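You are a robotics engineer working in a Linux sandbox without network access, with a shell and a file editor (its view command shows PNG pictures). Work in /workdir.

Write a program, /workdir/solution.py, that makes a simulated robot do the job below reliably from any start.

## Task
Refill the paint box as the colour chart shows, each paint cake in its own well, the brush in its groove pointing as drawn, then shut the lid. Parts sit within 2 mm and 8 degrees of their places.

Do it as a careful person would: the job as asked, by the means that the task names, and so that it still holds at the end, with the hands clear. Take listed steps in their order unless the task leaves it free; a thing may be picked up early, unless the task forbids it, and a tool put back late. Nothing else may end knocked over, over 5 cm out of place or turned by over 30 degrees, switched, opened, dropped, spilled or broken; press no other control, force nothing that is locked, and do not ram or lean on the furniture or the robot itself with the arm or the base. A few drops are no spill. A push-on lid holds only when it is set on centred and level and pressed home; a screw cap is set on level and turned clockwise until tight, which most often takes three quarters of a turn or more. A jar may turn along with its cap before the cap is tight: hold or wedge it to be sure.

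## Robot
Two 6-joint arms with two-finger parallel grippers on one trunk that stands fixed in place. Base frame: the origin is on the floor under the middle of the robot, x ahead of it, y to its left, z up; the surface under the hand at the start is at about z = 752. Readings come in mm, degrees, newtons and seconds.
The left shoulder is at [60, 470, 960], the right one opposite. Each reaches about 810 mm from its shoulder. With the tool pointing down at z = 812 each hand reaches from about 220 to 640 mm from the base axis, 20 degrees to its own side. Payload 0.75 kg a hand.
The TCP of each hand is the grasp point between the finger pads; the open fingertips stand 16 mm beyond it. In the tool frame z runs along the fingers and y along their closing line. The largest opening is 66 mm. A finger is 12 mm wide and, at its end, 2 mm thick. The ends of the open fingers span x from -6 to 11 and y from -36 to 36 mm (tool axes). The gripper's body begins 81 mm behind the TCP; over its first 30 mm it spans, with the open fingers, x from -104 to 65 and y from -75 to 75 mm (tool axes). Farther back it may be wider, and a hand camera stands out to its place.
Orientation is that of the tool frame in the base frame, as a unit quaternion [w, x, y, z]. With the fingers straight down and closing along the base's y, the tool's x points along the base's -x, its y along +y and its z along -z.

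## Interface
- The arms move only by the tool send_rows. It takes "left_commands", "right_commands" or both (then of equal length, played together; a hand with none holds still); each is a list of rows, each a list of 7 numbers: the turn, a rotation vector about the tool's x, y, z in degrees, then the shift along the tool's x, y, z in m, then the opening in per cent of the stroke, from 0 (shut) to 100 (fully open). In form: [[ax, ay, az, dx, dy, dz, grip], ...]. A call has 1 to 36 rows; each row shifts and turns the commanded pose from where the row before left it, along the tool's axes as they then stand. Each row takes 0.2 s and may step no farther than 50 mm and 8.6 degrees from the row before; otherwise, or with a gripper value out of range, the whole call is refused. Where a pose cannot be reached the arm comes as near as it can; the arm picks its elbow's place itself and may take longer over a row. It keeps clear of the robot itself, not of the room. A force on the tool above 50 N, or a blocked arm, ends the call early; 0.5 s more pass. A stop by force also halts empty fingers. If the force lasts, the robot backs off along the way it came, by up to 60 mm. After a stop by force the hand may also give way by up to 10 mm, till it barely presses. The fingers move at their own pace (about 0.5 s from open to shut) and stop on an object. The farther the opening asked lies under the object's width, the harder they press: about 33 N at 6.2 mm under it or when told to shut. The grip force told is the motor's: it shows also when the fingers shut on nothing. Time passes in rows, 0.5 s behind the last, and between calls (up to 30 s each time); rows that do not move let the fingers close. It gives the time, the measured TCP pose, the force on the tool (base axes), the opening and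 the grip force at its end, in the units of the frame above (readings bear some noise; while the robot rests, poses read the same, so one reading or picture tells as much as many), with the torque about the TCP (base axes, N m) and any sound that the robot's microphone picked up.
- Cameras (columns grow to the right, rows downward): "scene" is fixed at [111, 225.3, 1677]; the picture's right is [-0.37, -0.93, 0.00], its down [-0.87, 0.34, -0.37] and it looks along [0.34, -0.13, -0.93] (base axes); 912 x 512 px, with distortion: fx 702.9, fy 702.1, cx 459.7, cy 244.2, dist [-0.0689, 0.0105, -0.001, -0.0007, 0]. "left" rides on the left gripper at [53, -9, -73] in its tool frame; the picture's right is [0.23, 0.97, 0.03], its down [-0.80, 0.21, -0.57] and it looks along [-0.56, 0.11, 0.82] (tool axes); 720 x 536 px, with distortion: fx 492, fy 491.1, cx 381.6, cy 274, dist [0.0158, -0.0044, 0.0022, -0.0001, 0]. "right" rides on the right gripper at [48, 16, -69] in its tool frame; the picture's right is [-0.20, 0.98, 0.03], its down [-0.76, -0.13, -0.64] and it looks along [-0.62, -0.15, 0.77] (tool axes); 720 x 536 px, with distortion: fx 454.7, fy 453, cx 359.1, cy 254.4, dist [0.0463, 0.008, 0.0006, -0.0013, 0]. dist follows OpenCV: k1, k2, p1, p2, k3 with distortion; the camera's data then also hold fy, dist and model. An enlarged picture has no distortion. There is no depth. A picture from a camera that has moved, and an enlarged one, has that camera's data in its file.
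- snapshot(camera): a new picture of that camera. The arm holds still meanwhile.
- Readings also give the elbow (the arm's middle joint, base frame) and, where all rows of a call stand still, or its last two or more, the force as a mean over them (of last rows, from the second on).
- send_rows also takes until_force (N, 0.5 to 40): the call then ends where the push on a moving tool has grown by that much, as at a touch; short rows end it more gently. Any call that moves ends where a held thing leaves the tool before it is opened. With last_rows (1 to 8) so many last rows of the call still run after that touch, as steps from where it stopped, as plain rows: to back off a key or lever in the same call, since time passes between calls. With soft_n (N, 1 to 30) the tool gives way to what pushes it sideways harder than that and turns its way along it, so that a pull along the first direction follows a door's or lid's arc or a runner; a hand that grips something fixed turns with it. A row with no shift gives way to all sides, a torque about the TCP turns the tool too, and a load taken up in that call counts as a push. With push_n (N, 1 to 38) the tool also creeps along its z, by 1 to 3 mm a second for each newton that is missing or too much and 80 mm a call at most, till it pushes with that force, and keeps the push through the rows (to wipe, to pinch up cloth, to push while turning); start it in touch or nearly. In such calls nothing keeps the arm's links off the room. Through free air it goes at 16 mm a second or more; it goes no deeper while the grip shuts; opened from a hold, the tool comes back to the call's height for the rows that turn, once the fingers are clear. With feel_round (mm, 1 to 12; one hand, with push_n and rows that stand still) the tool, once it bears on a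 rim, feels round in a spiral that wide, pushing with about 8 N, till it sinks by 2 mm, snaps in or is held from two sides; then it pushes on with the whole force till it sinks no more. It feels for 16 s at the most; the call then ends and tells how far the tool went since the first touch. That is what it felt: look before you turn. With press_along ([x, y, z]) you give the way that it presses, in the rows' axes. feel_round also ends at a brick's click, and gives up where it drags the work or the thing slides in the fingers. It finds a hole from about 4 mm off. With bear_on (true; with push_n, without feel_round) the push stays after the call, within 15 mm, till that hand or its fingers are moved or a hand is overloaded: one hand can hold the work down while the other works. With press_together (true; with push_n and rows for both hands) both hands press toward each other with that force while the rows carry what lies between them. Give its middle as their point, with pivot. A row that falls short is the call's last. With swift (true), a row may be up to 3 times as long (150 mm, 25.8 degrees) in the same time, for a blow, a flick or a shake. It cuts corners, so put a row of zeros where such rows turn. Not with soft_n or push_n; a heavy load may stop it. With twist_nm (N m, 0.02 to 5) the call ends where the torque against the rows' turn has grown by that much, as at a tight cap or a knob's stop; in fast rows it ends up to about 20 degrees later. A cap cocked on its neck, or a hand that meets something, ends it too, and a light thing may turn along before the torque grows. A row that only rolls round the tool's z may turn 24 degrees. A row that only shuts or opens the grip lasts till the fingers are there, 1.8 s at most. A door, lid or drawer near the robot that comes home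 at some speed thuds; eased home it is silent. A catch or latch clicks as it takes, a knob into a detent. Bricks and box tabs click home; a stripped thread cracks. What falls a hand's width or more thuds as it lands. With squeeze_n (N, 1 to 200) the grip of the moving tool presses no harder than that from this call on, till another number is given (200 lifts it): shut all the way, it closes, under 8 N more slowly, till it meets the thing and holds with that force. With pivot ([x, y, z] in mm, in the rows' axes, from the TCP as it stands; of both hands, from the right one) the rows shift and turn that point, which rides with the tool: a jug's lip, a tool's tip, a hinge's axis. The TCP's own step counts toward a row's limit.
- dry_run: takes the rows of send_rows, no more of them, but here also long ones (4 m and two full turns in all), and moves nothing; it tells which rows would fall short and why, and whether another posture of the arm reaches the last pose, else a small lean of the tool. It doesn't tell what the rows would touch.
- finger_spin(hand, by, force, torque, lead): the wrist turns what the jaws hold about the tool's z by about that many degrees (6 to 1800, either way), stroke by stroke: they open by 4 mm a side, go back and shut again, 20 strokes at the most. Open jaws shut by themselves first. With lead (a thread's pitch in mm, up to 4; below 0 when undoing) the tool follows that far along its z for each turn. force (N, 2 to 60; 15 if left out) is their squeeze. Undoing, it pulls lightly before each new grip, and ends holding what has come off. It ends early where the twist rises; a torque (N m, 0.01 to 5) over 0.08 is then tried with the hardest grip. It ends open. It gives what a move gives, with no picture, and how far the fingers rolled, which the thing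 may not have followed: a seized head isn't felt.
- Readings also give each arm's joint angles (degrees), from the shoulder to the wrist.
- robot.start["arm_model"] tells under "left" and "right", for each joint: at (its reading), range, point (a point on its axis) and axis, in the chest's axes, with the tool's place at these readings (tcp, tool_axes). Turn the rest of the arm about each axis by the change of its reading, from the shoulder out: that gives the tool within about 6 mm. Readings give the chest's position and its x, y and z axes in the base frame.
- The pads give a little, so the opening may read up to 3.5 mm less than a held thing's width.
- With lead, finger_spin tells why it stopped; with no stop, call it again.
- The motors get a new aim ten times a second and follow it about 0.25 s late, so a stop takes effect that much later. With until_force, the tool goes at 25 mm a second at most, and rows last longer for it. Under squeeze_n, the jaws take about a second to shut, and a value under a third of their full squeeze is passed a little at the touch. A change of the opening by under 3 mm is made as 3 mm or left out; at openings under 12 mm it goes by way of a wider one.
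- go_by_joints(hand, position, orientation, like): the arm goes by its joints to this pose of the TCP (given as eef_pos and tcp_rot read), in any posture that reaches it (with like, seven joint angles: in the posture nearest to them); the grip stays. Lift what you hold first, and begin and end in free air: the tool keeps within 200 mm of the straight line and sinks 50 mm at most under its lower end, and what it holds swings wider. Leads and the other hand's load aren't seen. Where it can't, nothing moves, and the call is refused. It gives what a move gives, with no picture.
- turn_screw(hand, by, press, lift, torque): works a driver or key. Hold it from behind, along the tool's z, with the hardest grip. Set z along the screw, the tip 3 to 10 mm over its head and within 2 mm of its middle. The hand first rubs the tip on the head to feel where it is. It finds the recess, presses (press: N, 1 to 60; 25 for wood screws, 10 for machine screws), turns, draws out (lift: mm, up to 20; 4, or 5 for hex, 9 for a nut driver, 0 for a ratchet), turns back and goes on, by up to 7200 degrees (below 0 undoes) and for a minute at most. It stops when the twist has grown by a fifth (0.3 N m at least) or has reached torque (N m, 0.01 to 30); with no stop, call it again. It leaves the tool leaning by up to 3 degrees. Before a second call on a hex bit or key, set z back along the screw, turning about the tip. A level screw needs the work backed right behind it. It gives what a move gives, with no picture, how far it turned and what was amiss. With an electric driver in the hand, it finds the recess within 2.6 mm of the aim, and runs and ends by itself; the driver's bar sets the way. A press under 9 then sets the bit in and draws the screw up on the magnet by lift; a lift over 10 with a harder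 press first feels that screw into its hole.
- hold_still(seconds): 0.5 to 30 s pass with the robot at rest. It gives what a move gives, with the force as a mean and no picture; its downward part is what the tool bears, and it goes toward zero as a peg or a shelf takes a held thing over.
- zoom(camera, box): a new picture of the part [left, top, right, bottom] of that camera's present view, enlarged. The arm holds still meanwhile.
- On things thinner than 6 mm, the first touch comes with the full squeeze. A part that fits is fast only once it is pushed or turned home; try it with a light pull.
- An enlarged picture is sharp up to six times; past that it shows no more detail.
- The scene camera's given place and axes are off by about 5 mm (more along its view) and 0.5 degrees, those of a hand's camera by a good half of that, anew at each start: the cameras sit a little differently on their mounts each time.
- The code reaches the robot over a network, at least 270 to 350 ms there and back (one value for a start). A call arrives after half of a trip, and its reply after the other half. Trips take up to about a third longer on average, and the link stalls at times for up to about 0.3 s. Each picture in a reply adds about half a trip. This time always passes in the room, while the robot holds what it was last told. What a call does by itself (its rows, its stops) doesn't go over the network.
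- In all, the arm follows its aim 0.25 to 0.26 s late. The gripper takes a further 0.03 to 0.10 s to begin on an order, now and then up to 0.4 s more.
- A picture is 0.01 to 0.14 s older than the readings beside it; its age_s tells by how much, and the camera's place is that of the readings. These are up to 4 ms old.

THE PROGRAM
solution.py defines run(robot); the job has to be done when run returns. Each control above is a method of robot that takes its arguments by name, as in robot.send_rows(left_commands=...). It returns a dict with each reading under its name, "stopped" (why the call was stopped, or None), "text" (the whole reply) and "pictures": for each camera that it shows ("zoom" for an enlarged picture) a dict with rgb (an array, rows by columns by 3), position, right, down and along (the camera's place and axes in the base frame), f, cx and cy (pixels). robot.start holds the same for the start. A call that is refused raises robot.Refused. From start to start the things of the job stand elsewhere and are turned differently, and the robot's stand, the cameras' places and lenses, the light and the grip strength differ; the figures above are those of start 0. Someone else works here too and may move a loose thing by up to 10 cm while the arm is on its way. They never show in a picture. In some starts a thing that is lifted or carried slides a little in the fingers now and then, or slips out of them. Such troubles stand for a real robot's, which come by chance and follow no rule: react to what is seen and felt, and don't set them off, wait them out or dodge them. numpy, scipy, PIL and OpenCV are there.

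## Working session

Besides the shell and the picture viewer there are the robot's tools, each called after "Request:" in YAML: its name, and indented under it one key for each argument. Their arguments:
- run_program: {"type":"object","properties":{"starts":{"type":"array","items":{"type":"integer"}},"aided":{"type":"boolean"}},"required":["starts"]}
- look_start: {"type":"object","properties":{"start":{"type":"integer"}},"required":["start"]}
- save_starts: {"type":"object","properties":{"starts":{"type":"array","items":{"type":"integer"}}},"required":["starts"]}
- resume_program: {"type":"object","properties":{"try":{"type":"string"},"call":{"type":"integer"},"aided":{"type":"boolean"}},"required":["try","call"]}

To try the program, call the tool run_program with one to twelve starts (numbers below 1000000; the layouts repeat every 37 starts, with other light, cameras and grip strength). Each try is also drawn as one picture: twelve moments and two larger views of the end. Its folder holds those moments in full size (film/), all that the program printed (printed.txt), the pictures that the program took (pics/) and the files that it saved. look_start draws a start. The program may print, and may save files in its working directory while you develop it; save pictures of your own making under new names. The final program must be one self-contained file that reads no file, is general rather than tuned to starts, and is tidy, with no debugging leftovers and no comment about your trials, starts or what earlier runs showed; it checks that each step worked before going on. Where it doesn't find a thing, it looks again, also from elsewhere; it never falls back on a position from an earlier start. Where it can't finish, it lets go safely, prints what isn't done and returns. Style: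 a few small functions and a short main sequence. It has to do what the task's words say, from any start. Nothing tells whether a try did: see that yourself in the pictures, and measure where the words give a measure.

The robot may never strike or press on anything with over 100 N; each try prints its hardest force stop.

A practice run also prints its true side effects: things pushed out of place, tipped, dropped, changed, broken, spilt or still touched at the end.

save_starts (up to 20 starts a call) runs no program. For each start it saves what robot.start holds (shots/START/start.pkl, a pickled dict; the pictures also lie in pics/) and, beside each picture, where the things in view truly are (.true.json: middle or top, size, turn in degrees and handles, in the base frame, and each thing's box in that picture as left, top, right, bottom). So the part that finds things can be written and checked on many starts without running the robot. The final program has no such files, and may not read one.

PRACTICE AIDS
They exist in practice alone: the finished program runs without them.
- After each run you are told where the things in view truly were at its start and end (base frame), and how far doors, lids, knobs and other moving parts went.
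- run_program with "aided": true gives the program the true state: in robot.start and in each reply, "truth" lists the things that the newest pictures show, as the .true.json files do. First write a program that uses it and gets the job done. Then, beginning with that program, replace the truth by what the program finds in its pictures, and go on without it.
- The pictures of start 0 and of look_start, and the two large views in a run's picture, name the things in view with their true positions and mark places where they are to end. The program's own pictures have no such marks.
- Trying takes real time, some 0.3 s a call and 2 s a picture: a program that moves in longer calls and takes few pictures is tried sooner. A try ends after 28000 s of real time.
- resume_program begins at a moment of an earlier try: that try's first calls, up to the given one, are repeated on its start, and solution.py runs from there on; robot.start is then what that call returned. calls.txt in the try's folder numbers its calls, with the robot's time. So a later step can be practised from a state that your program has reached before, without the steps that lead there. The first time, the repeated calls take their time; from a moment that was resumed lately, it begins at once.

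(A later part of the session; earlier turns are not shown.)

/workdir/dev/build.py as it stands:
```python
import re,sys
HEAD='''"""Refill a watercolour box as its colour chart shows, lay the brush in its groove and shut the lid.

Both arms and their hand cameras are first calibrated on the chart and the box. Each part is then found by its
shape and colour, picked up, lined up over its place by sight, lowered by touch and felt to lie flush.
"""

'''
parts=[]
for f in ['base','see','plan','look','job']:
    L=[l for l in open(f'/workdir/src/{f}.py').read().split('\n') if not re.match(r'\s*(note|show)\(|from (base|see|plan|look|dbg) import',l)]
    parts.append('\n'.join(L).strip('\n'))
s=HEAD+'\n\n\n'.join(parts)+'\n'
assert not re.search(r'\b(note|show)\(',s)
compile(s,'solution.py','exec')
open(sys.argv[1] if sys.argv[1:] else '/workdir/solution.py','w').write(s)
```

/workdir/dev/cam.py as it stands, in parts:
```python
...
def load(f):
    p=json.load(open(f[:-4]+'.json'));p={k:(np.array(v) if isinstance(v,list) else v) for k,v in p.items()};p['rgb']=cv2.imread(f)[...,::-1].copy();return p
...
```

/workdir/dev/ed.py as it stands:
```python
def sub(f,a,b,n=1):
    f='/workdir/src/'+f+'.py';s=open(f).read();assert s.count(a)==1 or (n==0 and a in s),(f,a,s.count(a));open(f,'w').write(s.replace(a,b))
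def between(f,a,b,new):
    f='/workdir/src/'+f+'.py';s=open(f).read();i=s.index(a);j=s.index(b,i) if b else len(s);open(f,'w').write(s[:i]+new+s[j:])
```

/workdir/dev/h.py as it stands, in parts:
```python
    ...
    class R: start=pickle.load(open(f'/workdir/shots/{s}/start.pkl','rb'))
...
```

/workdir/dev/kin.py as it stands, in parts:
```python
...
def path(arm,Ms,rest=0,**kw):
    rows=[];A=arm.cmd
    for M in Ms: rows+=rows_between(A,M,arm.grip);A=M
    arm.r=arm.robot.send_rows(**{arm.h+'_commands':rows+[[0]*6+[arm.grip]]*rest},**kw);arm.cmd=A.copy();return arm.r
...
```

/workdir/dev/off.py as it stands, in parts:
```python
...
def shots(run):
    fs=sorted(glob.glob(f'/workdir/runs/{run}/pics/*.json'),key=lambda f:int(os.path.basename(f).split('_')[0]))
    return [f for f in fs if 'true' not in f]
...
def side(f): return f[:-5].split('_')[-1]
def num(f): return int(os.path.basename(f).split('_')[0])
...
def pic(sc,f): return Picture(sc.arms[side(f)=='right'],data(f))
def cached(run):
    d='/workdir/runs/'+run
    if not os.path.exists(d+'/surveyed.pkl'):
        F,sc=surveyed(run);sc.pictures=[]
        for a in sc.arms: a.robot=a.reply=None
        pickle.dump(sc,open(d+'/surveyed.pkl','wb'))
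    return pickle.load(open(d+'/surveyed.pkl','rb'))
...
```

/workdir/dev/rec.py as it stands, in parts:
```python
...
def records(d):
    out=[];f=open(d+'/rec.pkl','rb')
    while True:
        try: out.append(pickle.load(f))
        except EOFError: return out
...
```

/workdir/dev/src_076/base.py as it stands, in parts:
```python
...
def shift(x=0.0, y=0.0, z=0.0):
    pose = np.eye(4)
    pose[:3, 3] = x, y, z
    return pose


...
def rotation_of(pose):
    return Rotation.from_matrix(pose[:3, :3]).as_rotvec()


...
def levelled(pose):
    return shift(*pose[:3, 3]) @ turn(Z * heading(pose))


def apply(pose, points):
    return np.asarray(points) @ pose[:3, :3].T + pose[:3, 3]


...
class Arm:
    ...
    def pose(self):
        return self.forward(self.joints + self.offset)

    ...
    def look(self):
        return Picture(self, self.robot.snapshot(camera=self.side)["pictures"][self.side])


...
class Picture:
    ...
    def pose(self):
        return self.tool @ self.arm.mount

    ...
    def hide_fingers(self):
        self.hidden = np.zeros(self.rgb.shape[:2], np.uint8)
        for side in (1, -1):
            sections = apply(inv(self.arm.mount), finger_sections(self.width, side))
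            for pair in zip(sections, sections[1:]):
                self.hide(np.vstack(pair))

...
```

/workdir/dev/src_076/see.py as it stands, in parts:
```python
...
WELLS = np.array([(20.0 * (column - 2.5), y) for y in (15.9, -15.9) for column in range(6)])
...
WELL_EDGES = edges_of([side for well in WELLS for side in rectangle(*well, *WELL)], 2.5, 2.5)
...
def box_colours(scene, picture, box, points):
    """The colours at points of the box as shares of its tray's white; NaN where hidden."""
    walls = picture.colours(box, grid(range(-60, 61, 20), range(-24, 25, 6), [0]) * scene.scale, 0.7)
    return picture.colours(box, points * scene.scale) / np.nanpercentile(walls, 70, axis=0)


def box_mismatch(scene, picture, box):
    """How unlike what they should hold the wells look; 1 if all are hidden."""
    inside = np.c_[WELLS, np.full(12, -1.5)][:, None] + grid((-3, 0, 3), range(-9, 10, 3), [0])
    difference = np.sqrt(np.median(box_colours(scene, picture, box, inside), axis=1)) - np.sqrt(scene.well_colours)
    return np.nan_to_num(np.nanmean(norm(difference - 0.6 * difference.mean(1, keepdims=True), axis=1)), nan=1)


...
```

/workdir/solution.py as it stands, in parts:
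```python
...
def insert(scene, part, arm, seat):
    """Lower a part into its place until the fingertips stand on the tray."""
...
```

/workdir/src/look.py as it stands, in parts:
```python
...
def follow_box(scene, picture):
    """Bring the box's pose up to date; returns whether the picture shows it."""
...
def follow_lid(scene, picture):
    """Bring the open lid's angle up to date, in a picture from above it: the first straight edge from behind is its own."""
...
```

View /workdir/v.png

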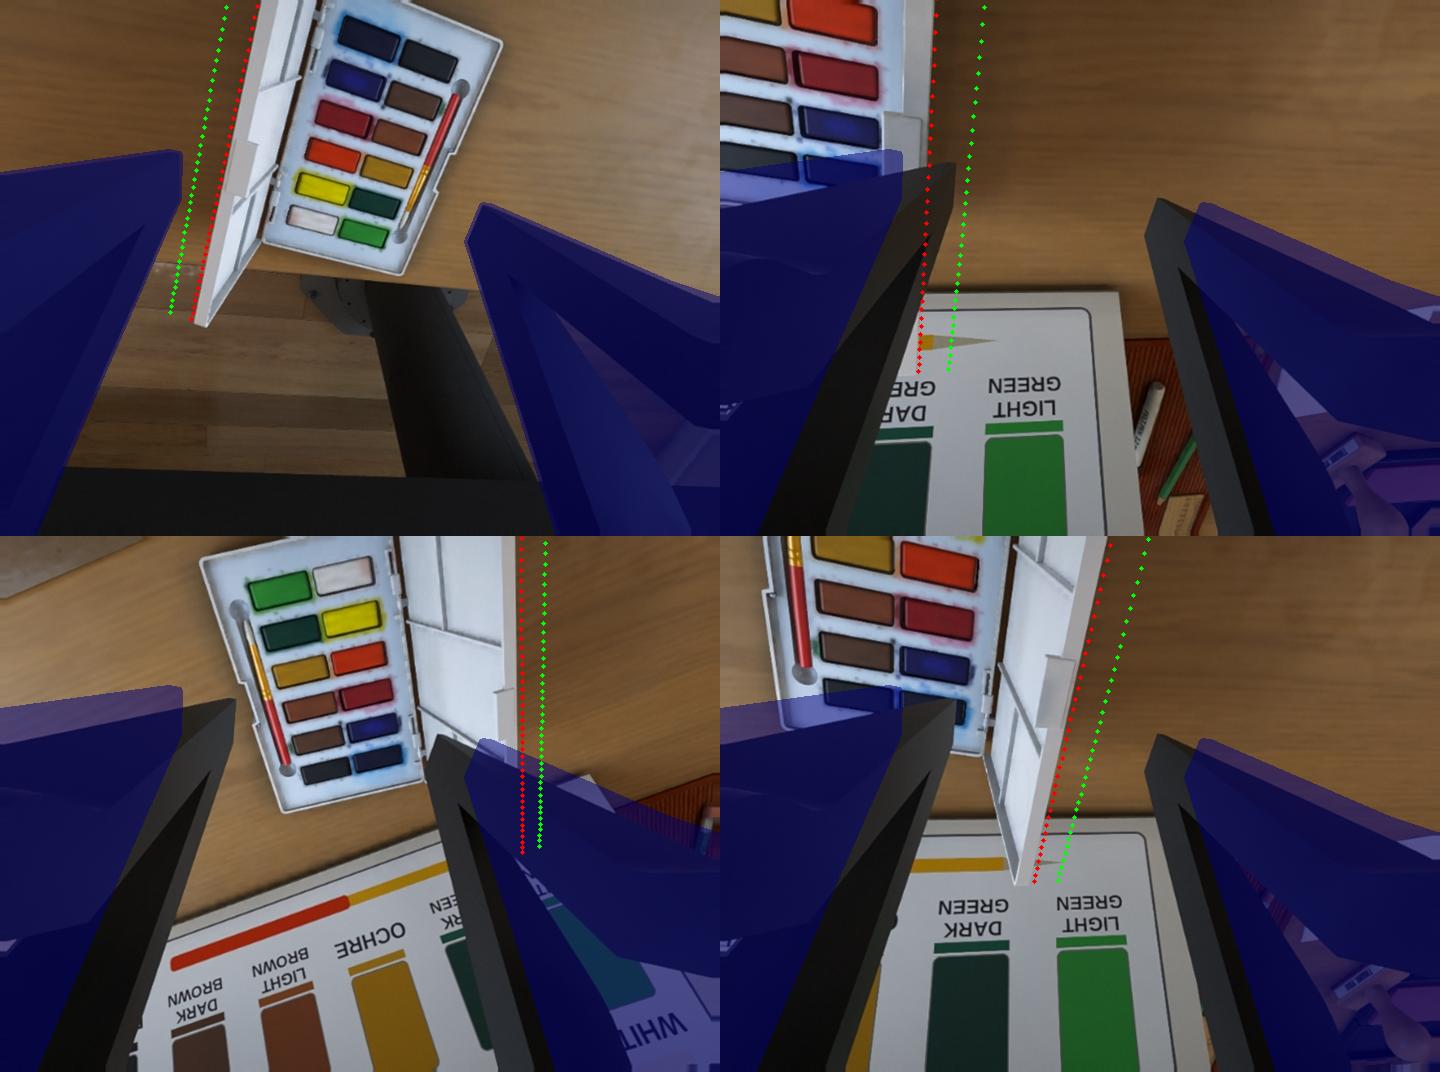

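```bash
cd /workdir && python - <<'E'
import cv2,numpy as np,glob
fs=['runs/078_start512/pics/870_left.png','runs/084_start512/pics/875_left.png']
cv2.imwrite('v.png',np.hstack([cv2.resize(cv2.imread(f)[:350,140:520],None,fx=2,fy=2,interpolation=cv2.INTER_CUBIC) for f in fs]))
E
python dev/build.py && diff dev/solution_076.py solution.py; python -m pyflakes solution.py 2>&1 | head
```

```text
964a965,969
> def under_lid(scene, part, pose):
>     """A cost for a part that would knock against the leaning lid when it is lifted."""
>     return 25 * (clearance(scene.lid_blocks(), body(part, pose).corners + np.arange(0, 100, 10)[:, None, None] * Z) < 4)
> 
> 
989c994
<                 total += awkwardness(arm, posed @ hold, opening, tall, low)
---
>                 total += awkwardness(arm, posed @ hold, opening, tall, low) + under_lid(scene, part, posed)
1060c1065
<         lid = inv(frame) @ scene.lid_frame(rad(angle))
---
>         lid = inv(frame) @ scene.lid_frame(min(rad(angle), scene.lid))
1248a1254,1263
> def follow_lid(scene, picture):
>     """Bring the open lid's angle up to date, in a picture from above it: the first straight edge from behind is its own."""
>     angles, edge = rad(np.arange(126, 70, -0.5)), grid(range(-66, 67, 3), [90], [-5.7]) * scene.scale
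>     tones = np.log([picture.colours(scene.lid_frame(angle), edge, 0.7) + 10 for angle in angles])
>     steps = tones[2:] - tones[:-2]
>     sharp = (norm(np.nanmedian(steps, axis=1), axis=1) > 0.2) & (np.isfinite(steps[..., 0]).sum(1) > 7)
>     if sharp.any():
>         scene.lid = angles[1 + sharp.argmax()]
> 
> 
1711c1726
<     for _ in range(4):
---
>     for _ in range(5):
1713c1728
<         box, (cost, arm, poses) = scene.box, plan_sweep(scene)
---
>         box, lid, (cost, arm, poses) = scene.box, scene.lid, plan_sweep(scene)
1718,1719c1733,1736
<         follow_box(scene, arm.look())
<         if norm((scene.box - box)[:2, 3]) < 8:
---
>         picture = arm.look()
>         follow_box(scene, picture)
>         follow_lid(scene, picture)
>         if norm((scene.box - box)[:2, 3]) < 8 and abs(scene.lid - lid) < rad(5):
python3.13: No module named pyflakes
```

View /workdir/v.png

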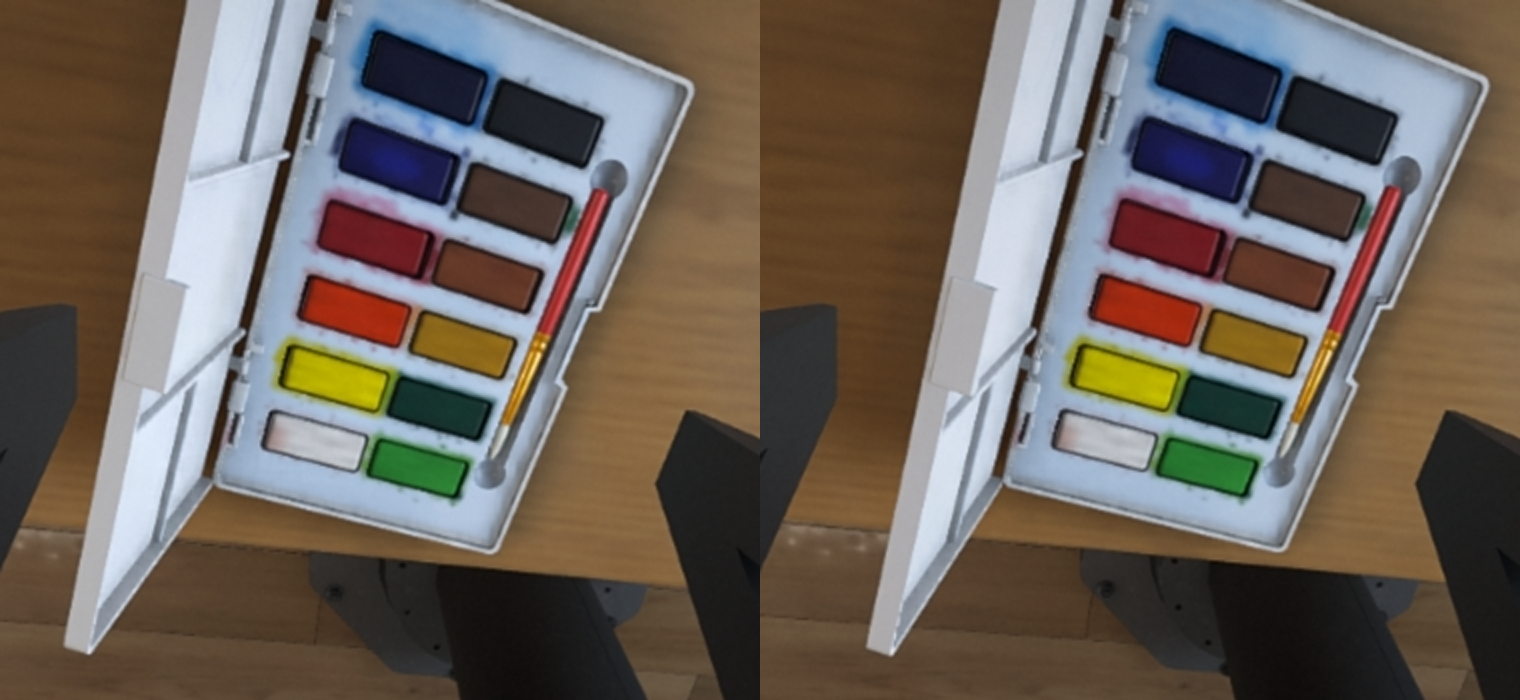

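```bash
cd /workdir && cat > dev/vlid6.py <<'E'
from off import *
for m in(look,see,base): m.note=lambda *a:None
sc=cached('078_start512');sc.well_colours=np.array([.9*p.colour for p in sc.parts[:12]])
old=[l for l in pickle.load(open('/workdir/dev/lids2.pkl','rb')) if '512' in l[0]][0][3];print('box pose used before',old[:3,3])
for run,ns in (('078_start512',(809,870,873)),('081_start512',None),('085_start512',-4)):
    fs=[f for f in shots(run) if num(f) and side(f)=='left']
    fs=[f for f in fs if num(f) in ns] if isinstance(ns,tuple) else fs[:3] if ns is None else fs[-6:-2]
    for f in fs:
        p=pic(sc,f);ok=follow_box(sc,p);follow_box(sc,p);look.follow_lid(sc,p)
        print(run,num(f),ok,sc.box[:3,3],np.degrees(rotation_of(inv(levelled(sc.box))@sc.box)),'eye',apply(inv(sc.box),p.pose[:3,3]),'lid %.1f'%np.degrees(sc.lid))
for d in ('081','085'):
    for n,k,r in rec.records(f'/workdir/runs/{d}_start512')[(4 if d=='081' else 117):][:1]:
        print([t for t in r['truth'] if 'box' in t['name']])
E
python dev/vlid6.py
```

```text
box pose used before [453.37 268.99 772.17]
078_start512 809 True [457.38 275.65 772.23] [-0.01  0.45  0.00] eye [ 41.72 -55.39 250.31] lid 121.5
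078_start512 870 True [453.79 276.92 772.18] [-0.02  0.53  0.00] eye [ 53.24  38.55 251.12] lid 95.0
078_start512 873 True [453.37 268.99 772.18] [-0.46  0.22  0.00] eye [-44.12  68.92 194.85] lid 100.5
081_start512 871 True [452.68 267.63 772.51] [-0.73  0.27  0.00] eye [ 54.36  44.82 251.13] lid 100.5
081_start512 875 True [453.25 269.05 771.98] [-0.71  0.29  0.00] eye [-43.83  76.19 193.55] lid 99.5
081_start512 878 False [453.25 269.05 771.98] [-0.71  0.29  0.00] eye [-43.01  77.20 151.59] lid 99.5
085_start512 922 True [459.82 247.13 772.43] [-0.59  0.13  0.00] eye [ 36.34   8.67 163.65] lid 99.5
085_start512 924 True [459.07 247.27 771.74] [-0.28  0.51  0.00] eye [-23.52 -62.32 163.93] lid 99.5
085_start512 926 True [459.25 246.79 772.10] [-0.07  0.65  0.00] eye [-38.03 -64.07 247.86] lid 121.0
085_start512 929 True [460.27 247.80 772.29] [-0.45  0.13  0.00] eye [-42.49  69.01 196.53] lid 121.5
[{'name': 'watercolour paint box', 'centre': [459.0, 258.0, 767.0], 'size': [145.0, 92.0, 18.0], 'yaw': 173.0, 'tilt': 0, 'foot_top_z': [758.0, 776.0]}, {'name': 'paint box lid', 'centre': [467.0, 317.0, 822.0], 'handles': [[467.0, 321.0, 866.0]], 'moves': 'turns', 'axis': [-0.99, 0.13, 0.0], 'pivot': [465.0, 303.0, 775.0], 'now': 100.5, 'shut_open': [0.0, 122.0]}]
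[{'name': 'watercolour paint box', 'centre': [466.0, 237.0, 767.0], 'size': [145.0, 92.0, 18.0], 'yaw': 173.0, 'tilt': 0, 'foot_top_z': [758.0, 776.0]}, {'name': 'paint box lid', 'centre': [475.0, 311.0, 814.0], 'handles': [[478.0, 331.0, 853.0]], 'moves': 'turns', 'axis': [-0.99, 0.12, 0.0], 'pivot': [472.0, 282.0, 775.0], 'now': 122.0, 'shut_open': [0.0, 122.0]}]
```

```bash
cd /workdir && grep -n "def follow_box" -A18 src/look.py && nproc && cat > dev/vbox.py <<'E'
from off import *
import multiprocessing as mp
for m in(look,see,base): m.note=lambda *a:None
cv2.setNumThreads(1)
def fit1(sc,p,b): return p.fit(b,WELL_EDGES*sc.scale,(4,2,1,.6),(1,1,5,20,20,20))
def fit3(sc,p,b):
    fits=[(fit1(sc,p,b@shift(y=y)),y) for y in (0,-7,7,-14,14)]
    return max(fits,key=lambda f:f[0][1]-f[0][2]-.08*bool(f[1]))[0]
def accepted(sc,p,fit):
    box,matched,missed=fit
    unlike,*off=[box_mismatch(sc,p,box@shift(x*sc.scale)) for x in (0,-20,20)]
    return not(matched<.1 or missed>.7*matched or (unlike>.2 and missed>.3*matched) or min(off)+.04<unlike<1)
def one(run):
    sc=cached(run);fs=shots(run);out=[];L={l[1]:l[2] for l in pickle.load(open('/workdir/dev/lids.pkl','rb')) if l[0]==run}
    for i,f in enumerate(fs[3:-2]):
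        j=json.load(open(f));p=pic(sc,f)
        if j['position'][2]<985: p.width=12;p.hide_fingers()
        if f in L: sc.box=L[f]
        if norm((p.pose-sc.box)[:2,3])>150: continue
        b,m,mi=fit3(sc,p,sc.box)
        if m<.15 or mi>.25*m: continue
        sc.box=b;sc.well_colours=np.array([np.nanmean(c,axis=0) for c in [box_colours(sc,p,b,np.array([[*w,0]]*2)) for w in WELLS]]).reshape(12,3) if 0 else sc.well_colours
        row=[int(run[-3:]),num(f),j['position'][2]<930]
        for y in (0,3,-6,9,-12):
            for fit in (fit1,fit3):
                q,a,c=fit(sc,p,b@shift(y=y));row.append(abs((inv(b)@q)[1,3])>1.5 and not(a<.1 or c>.7*a))
        out.append(row)
    return out
if __name__=='__main__':
    runs=sorted({l[0] for l in pickle.load(open('/workdir/dev/lids.pkl','rb'))})[-12:]
    with mp.Pool(4) as P: R=np.array(sum(P.map(one,runs),[]),float)
    for near in (0,1):
        r=R[R[:,2]==near];print('close' if near else 'far',len(r),'wrong and passing the edge test (old,new) at 0,3,-6,9,-12:',r[:,3:].sum(0).reshape(-1,2).tolist())
    print(R[R[:,4]+R[:,6]>0][:,:3])
E
OMP_NUM_THREADS=1 OPENBLAS_NUM_THREADS=1 timeout 570 python dev/vbox.py
```

```text
107:def follow_box(scene, picture):
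108-    """Bring the box's pose up to date; returns whether the picture shows it."""
109-    box, matched, missed = picture.fit(scene.box, WELL_EDGES * scene.scale, (4, 2, 1, 0.6), (1, 1, 5, 20, 20, 20))
110-    unlike, *a_well_off = [box_mismatch(scene, picture, box @ shift(x * scene.scale)) for x in (0, -20, 20)]
111-    note("  box", error_of(inv(scene.box) @ box), matched, missed, unlike)
112-    if matched < 0.1 or missed > 0.7 * matched or (unlike > 0.2 and missed > 0.3 * matched) or min(a_well_off) + 0.04 < unlike < 1:
113-        unlike, box, matched, missed = search_box(scene, picture, levelled(scene.box), (400, 360), range(-40, 41, 8))
114-        note("  BOX SEARCH", error_of(inv(scene.box) @ box), matched, missed, unlike)
115-        if matched < 0.25 or missed > 0.7 * matched or unlike > 0.2:
116-            return False
117-    if norm((box - scene.box)[:2, 3]) > 45:
118-        scene.home = box[:2, 3]
119-    scene.box = box
120-    return True
121-
122-
123-def follow_lid(scene, picture):
124-    """Bring the open lid's angle up to date, in a picture from above it: the first straight edge from behind is its own."""
125-    angles, edge = rad(np.arange(126, 70, -0.5)), grid(range(-66, 67, 3), [90], [-5.7]) * scene.scale
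2
far 275 wrong and passing the edge test (old,new) at 0,3,-6,9,-12: [[0.0, 0.0], [0.0, 0.0], [238.0, 0.0], [136.0, 0.0], [114.0, 0.0]]
close 558 wrong and passing the edge test (old,new) at 0,3,-6,9,-12: [[0.0, 0.0], [0.0, 0.0], [354.0, 0.0], [127.0, 0.0], [95.0, 0.0]]
[]
```

```bash
cd /workdir && python - <<'E'
import sys;sys.path.insert(0,'dev')
from ed import *
sub('look','''def follow_box(scene, picture):''','''def fit_wells(scene, picture):
    """Fit the box near its last pose, trying slides along the wells too: their long sides would match in spite of those."""
    fits = [picture.fit(scene.box @ shift(y=y), WELL_EDGES * scene.scale, (4, 2, 1, 0.6), (1, 1, 5, 20, 20, 20))
            for y in (0, -7, 7, -14, 14)]
    return max(fits, key=lambda fit: fit[1] - fit[2] + 0.08 * (fit is fits[0]))


def follow_box(scene, picture):''')
sub('look','''    box, matched, missed = picture.fit(scene.box, WELL_EDGES * scene.scale, (4, 2, 1, 0.6), (1, 1, 5, 20, 20, 20))
''','''    box, matched, missed = fit_wells(scene, picture)
''')
E
python dev/build.py && cp solution.py dev/solution_086.py && cp -r src dev/src_086 && python dev/vlid6.py | head -5
```

```text
box pose used before [453.37 268.99 772.17]
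078_start512 809 True [457.38 275.65 772.23] [-0.01  0.45  0.00] eye [ 41.72 -55.39 250.31] lid 121.5
078_start512 870 True [452.69 267.66 772.49] [-0.70  0.30  0.00] eye [ 54.27  44.84 251.15] lid 100.5
078_start512 873 True [453.37 268.99 772.18] [-0.46  0.22  0.00] eye [-44.13  68.92 194.84] lid 100.5
081_start512 871 True [452.68 267.63 772.51] [-0.73  0.28  0.00] eye [ 54.34  44.81 251.14] lid 100.5
```

Request:
run_program:
  starts: [549,524,525,526,527,528]

```text
start 549: the program ran to its end; ended at 1767 s after 862 calls; force stops 0; side effects: none; picture: runs/086_start549/film.png
truly, at the start (base frame, mm): watercolour paint box middle [458.0, 267.0, 767.0], turned 173.0 degrees; light green paint cake middle [412.0, -82.0, 762.0], turned -70.0 degrees; white paint cake middle [570.0, -109.0, 762.0], turned 179.0 degrees; dark green paint cake middle [478.0, -144.0, 762.0], turned -92.0 degrees; yellow paint cake middle [484.0, 104.0, 762.0], turned 4.0 degrees; ochre paint cake middle [490.0, -41.0, 762.0], turned 47.0 degrees; scarlet paint cake middle [407.0, 65.0, 762.0], turned 147.0 degrees; light brown paint cake middle [537.0, 49.0, 762.0], turned 98.0 degrees; crimson paint cake middle [424.0, -131.0, 762.0], turned -113.0 degrees; dark brown paint cake middle [448.0, 31.0, 762.0], turned -8.0 degrees; bright blue paint cake middle [491.0, -90.0, 762.0], turned 77.0 degrees; black paint cake middle [534.0, -95.0, 762.0], turned -151.0 degrees; dark blue paint cake middle [564.0, -45.0, 762.0], turned 123.0 degrees; pocket paintbrush middle [471.0, 375.0, 760.0], turned 179.0 degrees; paint box lid middle [468.0, 341.0, 814.0], turned to 122.0 degrees (shut 0.0, open 122.0); colour chart middle [672.0, 198.0, 893.0],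 turned -89.0 degrees
truly, at the end (base frame, mm): paint box lid middle [458.0, 238.0, 780.0], turned to -0.0 degrees (shut 0.0, open 122.0)
truly, parts that move: paint box lid turns from 0 (shut) to 122 (open) degrees: 122 at the start, -0 to 122 on the way, -0 at the end
Trying again: paint cake 10 was not gripped

start 524: the program ran to its end; ended at 1390 s after 720 calls; force stops 0; side effects: none; picture: runs/086_start524/film.png
truly, at the start (base frame, mm): watercolour paint box middle [368.0, 188.0, 756.0], turned 70.0 degrees; light green paint cake middle [312.0, -163.0, 750.0], turned -122.0 degrees; white paint cake middle [424.0, -110.0, 750.0], turned -169.0 degrees; dark green paint cake middle [410.0, -170.0, 750.0], turned 129.0 degrees; yellow paint cake middle [297.0, -68.0, 750.0], turned 162.0 degrees; ochre paint cake middle [447.0, -40.0, 750.0], turned 67.0 degrees; scarlet paint cake middle [363.0, -58.0, 750.0], turned 35.0 degrees; light brown paint cake middle [328.0, 7.0, 750.0], turned -80.0 degrees; crimson paint cake middle [469.0, -140.0, 750.0], turned -178.0 degrees; dark brown paint cake middle [455.0, -88.0, 750.0], turned -171.0 degrees; bright blue paint cake middle [322.0, -115.0, 750.0], turned 22.0 degrees; black paint cake middle [396.0, 9.0, 750.0], turned -16.0 degrees; dark blue paint cake middle [439.0, 18.0, 750.0], turned -18.0 degrees; pocket paintbrush middle [313.0, 283.0, 749.0], turned 27.0 degrees; paint box lid middle [441.0, 162.0, 804.0], turned to 122.0 degrees (shut 0.0, open 122.0); colour chart middle [558.0, 183.0, 882.0], turned -87.0 degrees
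truly, at the end (base frame, mm): rinsing bowl middle [583.0, -418.0, 777.0], turned -48.0 degrees; paint box lid middle [377.0, 170.0, 769.0], turned to -0.0 degrees (shut 0.0, open 122.0); bauble card middle [580.0, 580.0, 747.0], turned -86.0 degrees; colour chart middle [558.0, 183.0, 882.0], turned -87.0 degrees; rubber stamp middle [650.0, 565.0, 785.0], turned -92.0 degrees
truly, parts that move: paint box lid turns from 0 (shut) to 122 (open) degrees: 122 at the start, -0 to 122 on the way, -0 at the end

start 525: the program ran to its end; ended at 1197 s after 604 calls; force stops 0; side effects: none; picture: runs/086_start525/film.png
truly, at the start (base frame, mm): watercolour paint box middle [305.0, 38.0, 763.0], turned 81.0 degrees; light green paint cake middle [270.0, -204.0, 758.0], turned 171.0 degrees; white paint cake middle [349.0, -255.0, 758.0], turned 62.0 degrees; dark green paint cake middle [299.0, -289.0, 758.0], turned -117.0 degrees; ochre paint cake middle [229.0, -157.0, 758.0], turned 166.0 degrees; scarlet paint cake middle [232.0, -92.0, 758.0], turned -170.0 degrees; light brown paint cake middle [323.0, -71.0, 758.0], turned 17.0 degrees; crimson paint cake middle [302.0, -229.0, 758.0], turned -24.0 degrees; dark brown paint cake middle [338.0, -146.0, 758.0], turned -162.0 degrees; bright blue paint cake middle [276.0, -70.0, 758.0], turned 170.0 degrees; black paint cake middle [287.0, -126.0, 758.0], turned 177.0 degrees; dark blue paint cake middle [349.0, -209.0, 758.0], turned -115.0 degrees; pocket paintbrush middle [376.0, 319.0, 757.0], turned 105.0 degrees; paint box lid middle [380.0, 26.0, 811.0], turned to 122.0 degrees (shut 0.0, open 122.0); colour chart middle [512.0, 27.0, 890.0], turned -98.0 degrees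; sponge middle [484.0, -393.0, 772.0]
truly, at the end (base frame, mm): watercolour paint box middle [306.0, 38.0, 763.0], turned 81.0 degrees; rinsing bowl middle [432.0, -587.0, 786.0], turned -116.0 degrees; sponge middle [484.0, -393.0, 772.0]; bauble card middle [559.0, 425.0, 755.0], turned -108.0 degrees; round paintbrush middle [651.0, -453.0, 842.0], turned -135.0 degrees; fine paintbrush middle [645.0, -426.0, 837.0], turned 102.0 degrees; measuring jug middle [620.0, -617.0, 827.0], turned -46.0 degrees; thick wash brush middle [672.0, -436.0, 845.0], turned -16.0 degrees; brush jar middle [655.0, -437.0, 805.0], turned -151.0 degrees; plain gift card middle [610.0, 548.0, 755.0], turned -103.0 degrees; flowered water mug middle [630.0, -279.0, 807.0], turned -117.0 degrees
truly, parts that move: paint box lid turns from 0 (shut) to 122 (open) degrees: 122 at the start, -0 to 122 on the way, -0 at the end

start 526: the program ran to its end; ended at 1525 s after 787 calls; force stops 0; side effects: none; picture: runs/086_start526/film.png
truly, at the start (base frame, mm): watercolour paint box middle [442.0, 174.0, 753.0], turned -67.0 degrees; light green paint cake middle [388.0, -167.0, 747.0], turned 1.0 degrees; white paint cake middle [333.0, -107.0, 747.0], turned -168.0 degrees; dark green paint cake middle [401.0, -105.0, 747.0], turned -13.0 degrees; yellow paint cake middle [326.0, 9.0, 747.0], turned -11.0 degrees; ochre paint cake middle [483.0, -41.0, 747.0], turned 164.0 degrees; scarlet paint cake middle [434.0, -154.0, 747.0], turned -11.0 degrees; light brown paint cake middle [361.0, -9.0, 747.0], turned -162.0 degrees; crimson paint cake middle [448.0, 55.0, 747.0], turned 166.0 degrees; dark brown paint cake middle [389.0,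 -62.0, 747.0], turned -106.0 degrees; bright blue paint cake middle [323.0, -49.0, 747.0], turned 61.0 degrees; black paint cake middle [479.0, -147.0, 747.0], turned -60.0 degrees; dark blue paint cake middle [449.0, -77.0, 747.0], turned -73.0 degrees; pocket paintbrush middle [500.0, 284.0, 746.0], turned -30.0 degrees; paint box lid middle [372.0, 145.0, 800.0], turned to 122.0 degrees (shut 0.0, open 122.0); sponge middle [572.0, -265.0, 762.0]
truly, at the end (base frame, mm): rinsing bowl middle [603.0, -450.0, 775.0], turned -64.0 degrees; paint box lid middle [452.0, 177.0, 766.0], turned to -0.0 degrees (shut 0.0, open 122.0); sponge middle [572.0, -265.0, 762.0]
truly, parts that move: paint box lid turns from 0 (shut) to 122 (open) degrees: 122 at the start, -0 to 122 on the way, -0 at the end
Trying again: the paint box has moved

start 527: the program ran to its end; ended at 1615 s after 795 calls; force stops 0; side effects: none; picture: runs/086_start527/film.png
truly, at the start (base frame, mm): watercolour paint box middle [373.0, 112.0, 751.0], turned -39.0 degrees; light green paint cake middle [278.0, -164.0, 746.0], turned 93.0 degrees; white paint cake middle [326.0, -135.0, 746.0], turned 142.0 degrees; dark green paint cake middle [475.0, -153.0, 746.0], turned -84.0 degrees; yellow paint cake middle [351.0, -155.0, 746.0], turned -52.0 degrees; ochre paint cake middle [371.0, -114.0, 746.0], turned -113.0 degrees; scarlet paint cake middle [436.0, -225.0, 746.0], turned -143.0 degrees; light brown paint cake middle [304.0, -206.0, 746.0], turned 18.0 degrees; crimson paint cake middle [396.0, -29.0, 746.0], turned -150.0 degrees; dark brown paint cake middle [390.0, -175.0, 746.0], turned 4.0 degrees; bright blue paint cake middle [280.0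, -45.0, 746.0], turned 118.0 degrees; black paint cake middle [347.0, -211.0, 746.0], turned -129.0 degrees; dark blue paint cake middle [315.0, -90.0, 746.0], turned -86.0 degrees; pocket paintbrush middle [319.0, 320.0, 745.0], turned -80.0 degrees; paint box lid middle [325.0, 53.0, 799.0], turned to 122.0 degrees (shut 0.0, open 122.0); colour chart middle [562.0, 89.0, 878.0], turned -92.0 degrees
truly, at the end (base frame, mm): watercolour paint box middle [371.0, 108.0, 751.0], turned -39.0 degrees; rinsing bowl middle [578.0, -533.0, 773.0], turned -103.0 degrees; bauble card middle [595.0, 493.0, 743.0], turned -102.0 degrees; sponge middle [593.0, -325.0, 760.0]; plain gift card middle [601.0, 618.0, 743.0], turned -97.0 degrees
truly, parts that move: paint box lid turns from 0 (shut) to 122 (open) degrees: 122 at the start, -0 to 122 on the way, -0 at the end

start 528: the program ran to its end; ended at 1990 s after 990 calls; force stops 0; side effects: none; picture: runs/086_start528/film.png
truly, at the start (base frame, mm): watercolour paint box middle [539.0, 110.0, 757.0], turned -114.0 degrees; light green paint cake middle [492.0, -142.0, 752.0], turned 54.0 degrees; white paint cake middle [377.0, -154.0, 752.0], turned 12.0 degrees; dark green paint cake middle [431.0, -56.0, 752.0], turned 174.0 degrees; yellow paint cake middle [495.0, -99.0, 752.0], turned 24.0 degrees; ochre paint cake middle [517.0, -207.0, 752.0], turned -59.0 degrees; scarlet paint cake middle [471.0, -41.0, 752.0], turned 152.0 degrees; light brown paint cake middle [360.0, -207.0, 752.0], turned 174.0 degrees; crimson paint cake middle [469.0, -218.0, 752.0], turned -107.0 degrees; dark brown paint cake middle [447.0, -114.0, 752.0], turned 88.0 degrees; bright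 blue paint cake middle [518.0, -44.0, 752.0], turned 104.0 degrees; black paint cake middle [415.0, -213.0, 752.0], turned 45.0 degrees; dark blue paint cake middle [516.0, -281.0, 752.0], turned -86.0 degrees; pocket paintbrush middle [537.0, 235.0, 751.0], turned 147.0 degrees; paint box lid middle [472.0, 139.0, 803.0], turned to 122.0 degrees (shut 0.0, open 122.0); colour chart middle [695.0, 30.0, 884.0], turned -103.0 degrees
truly, at the end (base frame, mm): watercolour paint box middle [548.0, 103.0, 757.0], turned -111.0 degrees; sponge middle [593.0, -447.0, 767.0]; rinsing bowl middle [597.0, -602.0, 778.0], turned -62.0 degrees
truly, parts that move: paint box lid turns from 0 (shut) to 122 (open) degrees: 122 at the start, -0 to 122 on the way, -0 at the end
```

Request:
save_starts:
  starts: [549,524,525,526,527,528]

```text
shots/549: start.pkl, pics/000_scene.true.json, pics/000_right.true.json, pics/000_left.true.json
shots/524: start.pkl, pics/000_scene.true.json, pics/000_right.true.json, pics/000_left.true.json
shots/525: start.pkl, pics/000_scene.true.json, pics/000_right.true.json, pics/000_left.true.json
shots/526: start.pkl, pics/000_scene.true.json, pics/000_right.true.json, pics/000_left.true.json
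shots/527: start.pkl, pics/000_scene.true.json, pics/000_right.true.json, pics/000_left.true.json
shots/528: start.pkl, pics/000_scene.true.json, pics/000_right.true.json, pics/000_left.true.json
```

```bash
cd /workdir && cmp solution.py dev/solution_086.py && timeout 560 python dev/verify.py 086; cat dev/vbrush.py
```

```text
086_start524 759 box match 0.93 brush dx 1.0 dy 0.0 yaw 0.0 cakes max dx 1.3 dy 2.0 yaw 5.3
086_start525 641 box match 0.73 brush dx 0.1 dy 0.7 yaw -1.8 cakes max dx 1.6 dy 1.9 yaw 8.2
086_start526 828 box match 0.87 brush dx 1.2 dy 0.5 yaw 0.4 cakes max dx 2.1 dy 1.9 yaw 0.5
086_start527 838 box match 0.96 brush dx -0.6 dy 0.5 yaw -0.0 cakes max dx 2.2 dy 1.6 yaw 1.2
086_start528 1038 box match 0.82 brush dx 1.0 dy -1.0 yaw -0.2 cakes max dx 2.1 dy 2.3 yaw 1.4
086_start549 906 box match 0.92 brush dx 0.3 dy -0.2 yaw 0.3 cakes max dx 1.6 dy 1.9 yaw 4.3
from off import *
for m in(look,see,base): m.note=lambda *a:None
ims=[]
for d in sorted(sum([glob.glob(f'/workdir/runs/{r}*') for r in sys.argv[1:]],[])):
    run=os.path.basename(d)
    if not os.path.exists(d+'/surveyed.pkl'): continue
    sc=pickle.load(open(d+'/surveyed.pkl','rb'))
    sc.well_colours=np.array([.9*p.colour for p in sc.parts[:12]]);B=sc.parts[-1];row=[];out=[]
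    for f in shots(run)[::-1][:7]:
        p=pic(sc,f)
        if not row:
            u,b,m,mi=search_box(sc,p,levelled(sc.box),(420,380),range(-40,41,8))
            if not(m>.3 and u<.2): continue
            sc.box=b
        if not follow_box(sc,p): sc.box=p.fit(sc.box, WELL_EDGES * sc.scale, (4, 2, 1, 0.6), (1, 1, 5, 20, 20, 20))[0]
        p.hidden[:]=0;p.image.cache_clear()
        q,mm,_=fit_part(B,p,sc.box@shift(z=-GROOVE_DEPTH)@B.seat,6,.3);e=error_of(inv(sc.box@shift(*B.seat[:3,3]))@q@inv(turn(rotation_of(B.seat))))
        out.append('%d: %.1f %.1f %.1f m%.2f'%(num(f),*e[[0,1,5]],mm))
        im=bgr(p.flat(sc.box@shift(0,-37*sc.scale,-1),np.array([120.1,24.1])*sc.scale,.2*sc.scale)[::-1]);cv2.putText(im,run[9:]+' %d'%num(f),(3,15),0,.5,(0,0,255),1);row.append(im)
        if len(row)==3: break
    print(run,' | '.join(out))
    if row: ims.append(np.hstack(row+[0*row[0]]*(3-len(row))))
cv2.imwrite('/workdir/v.png',np.vstack(ims))
```

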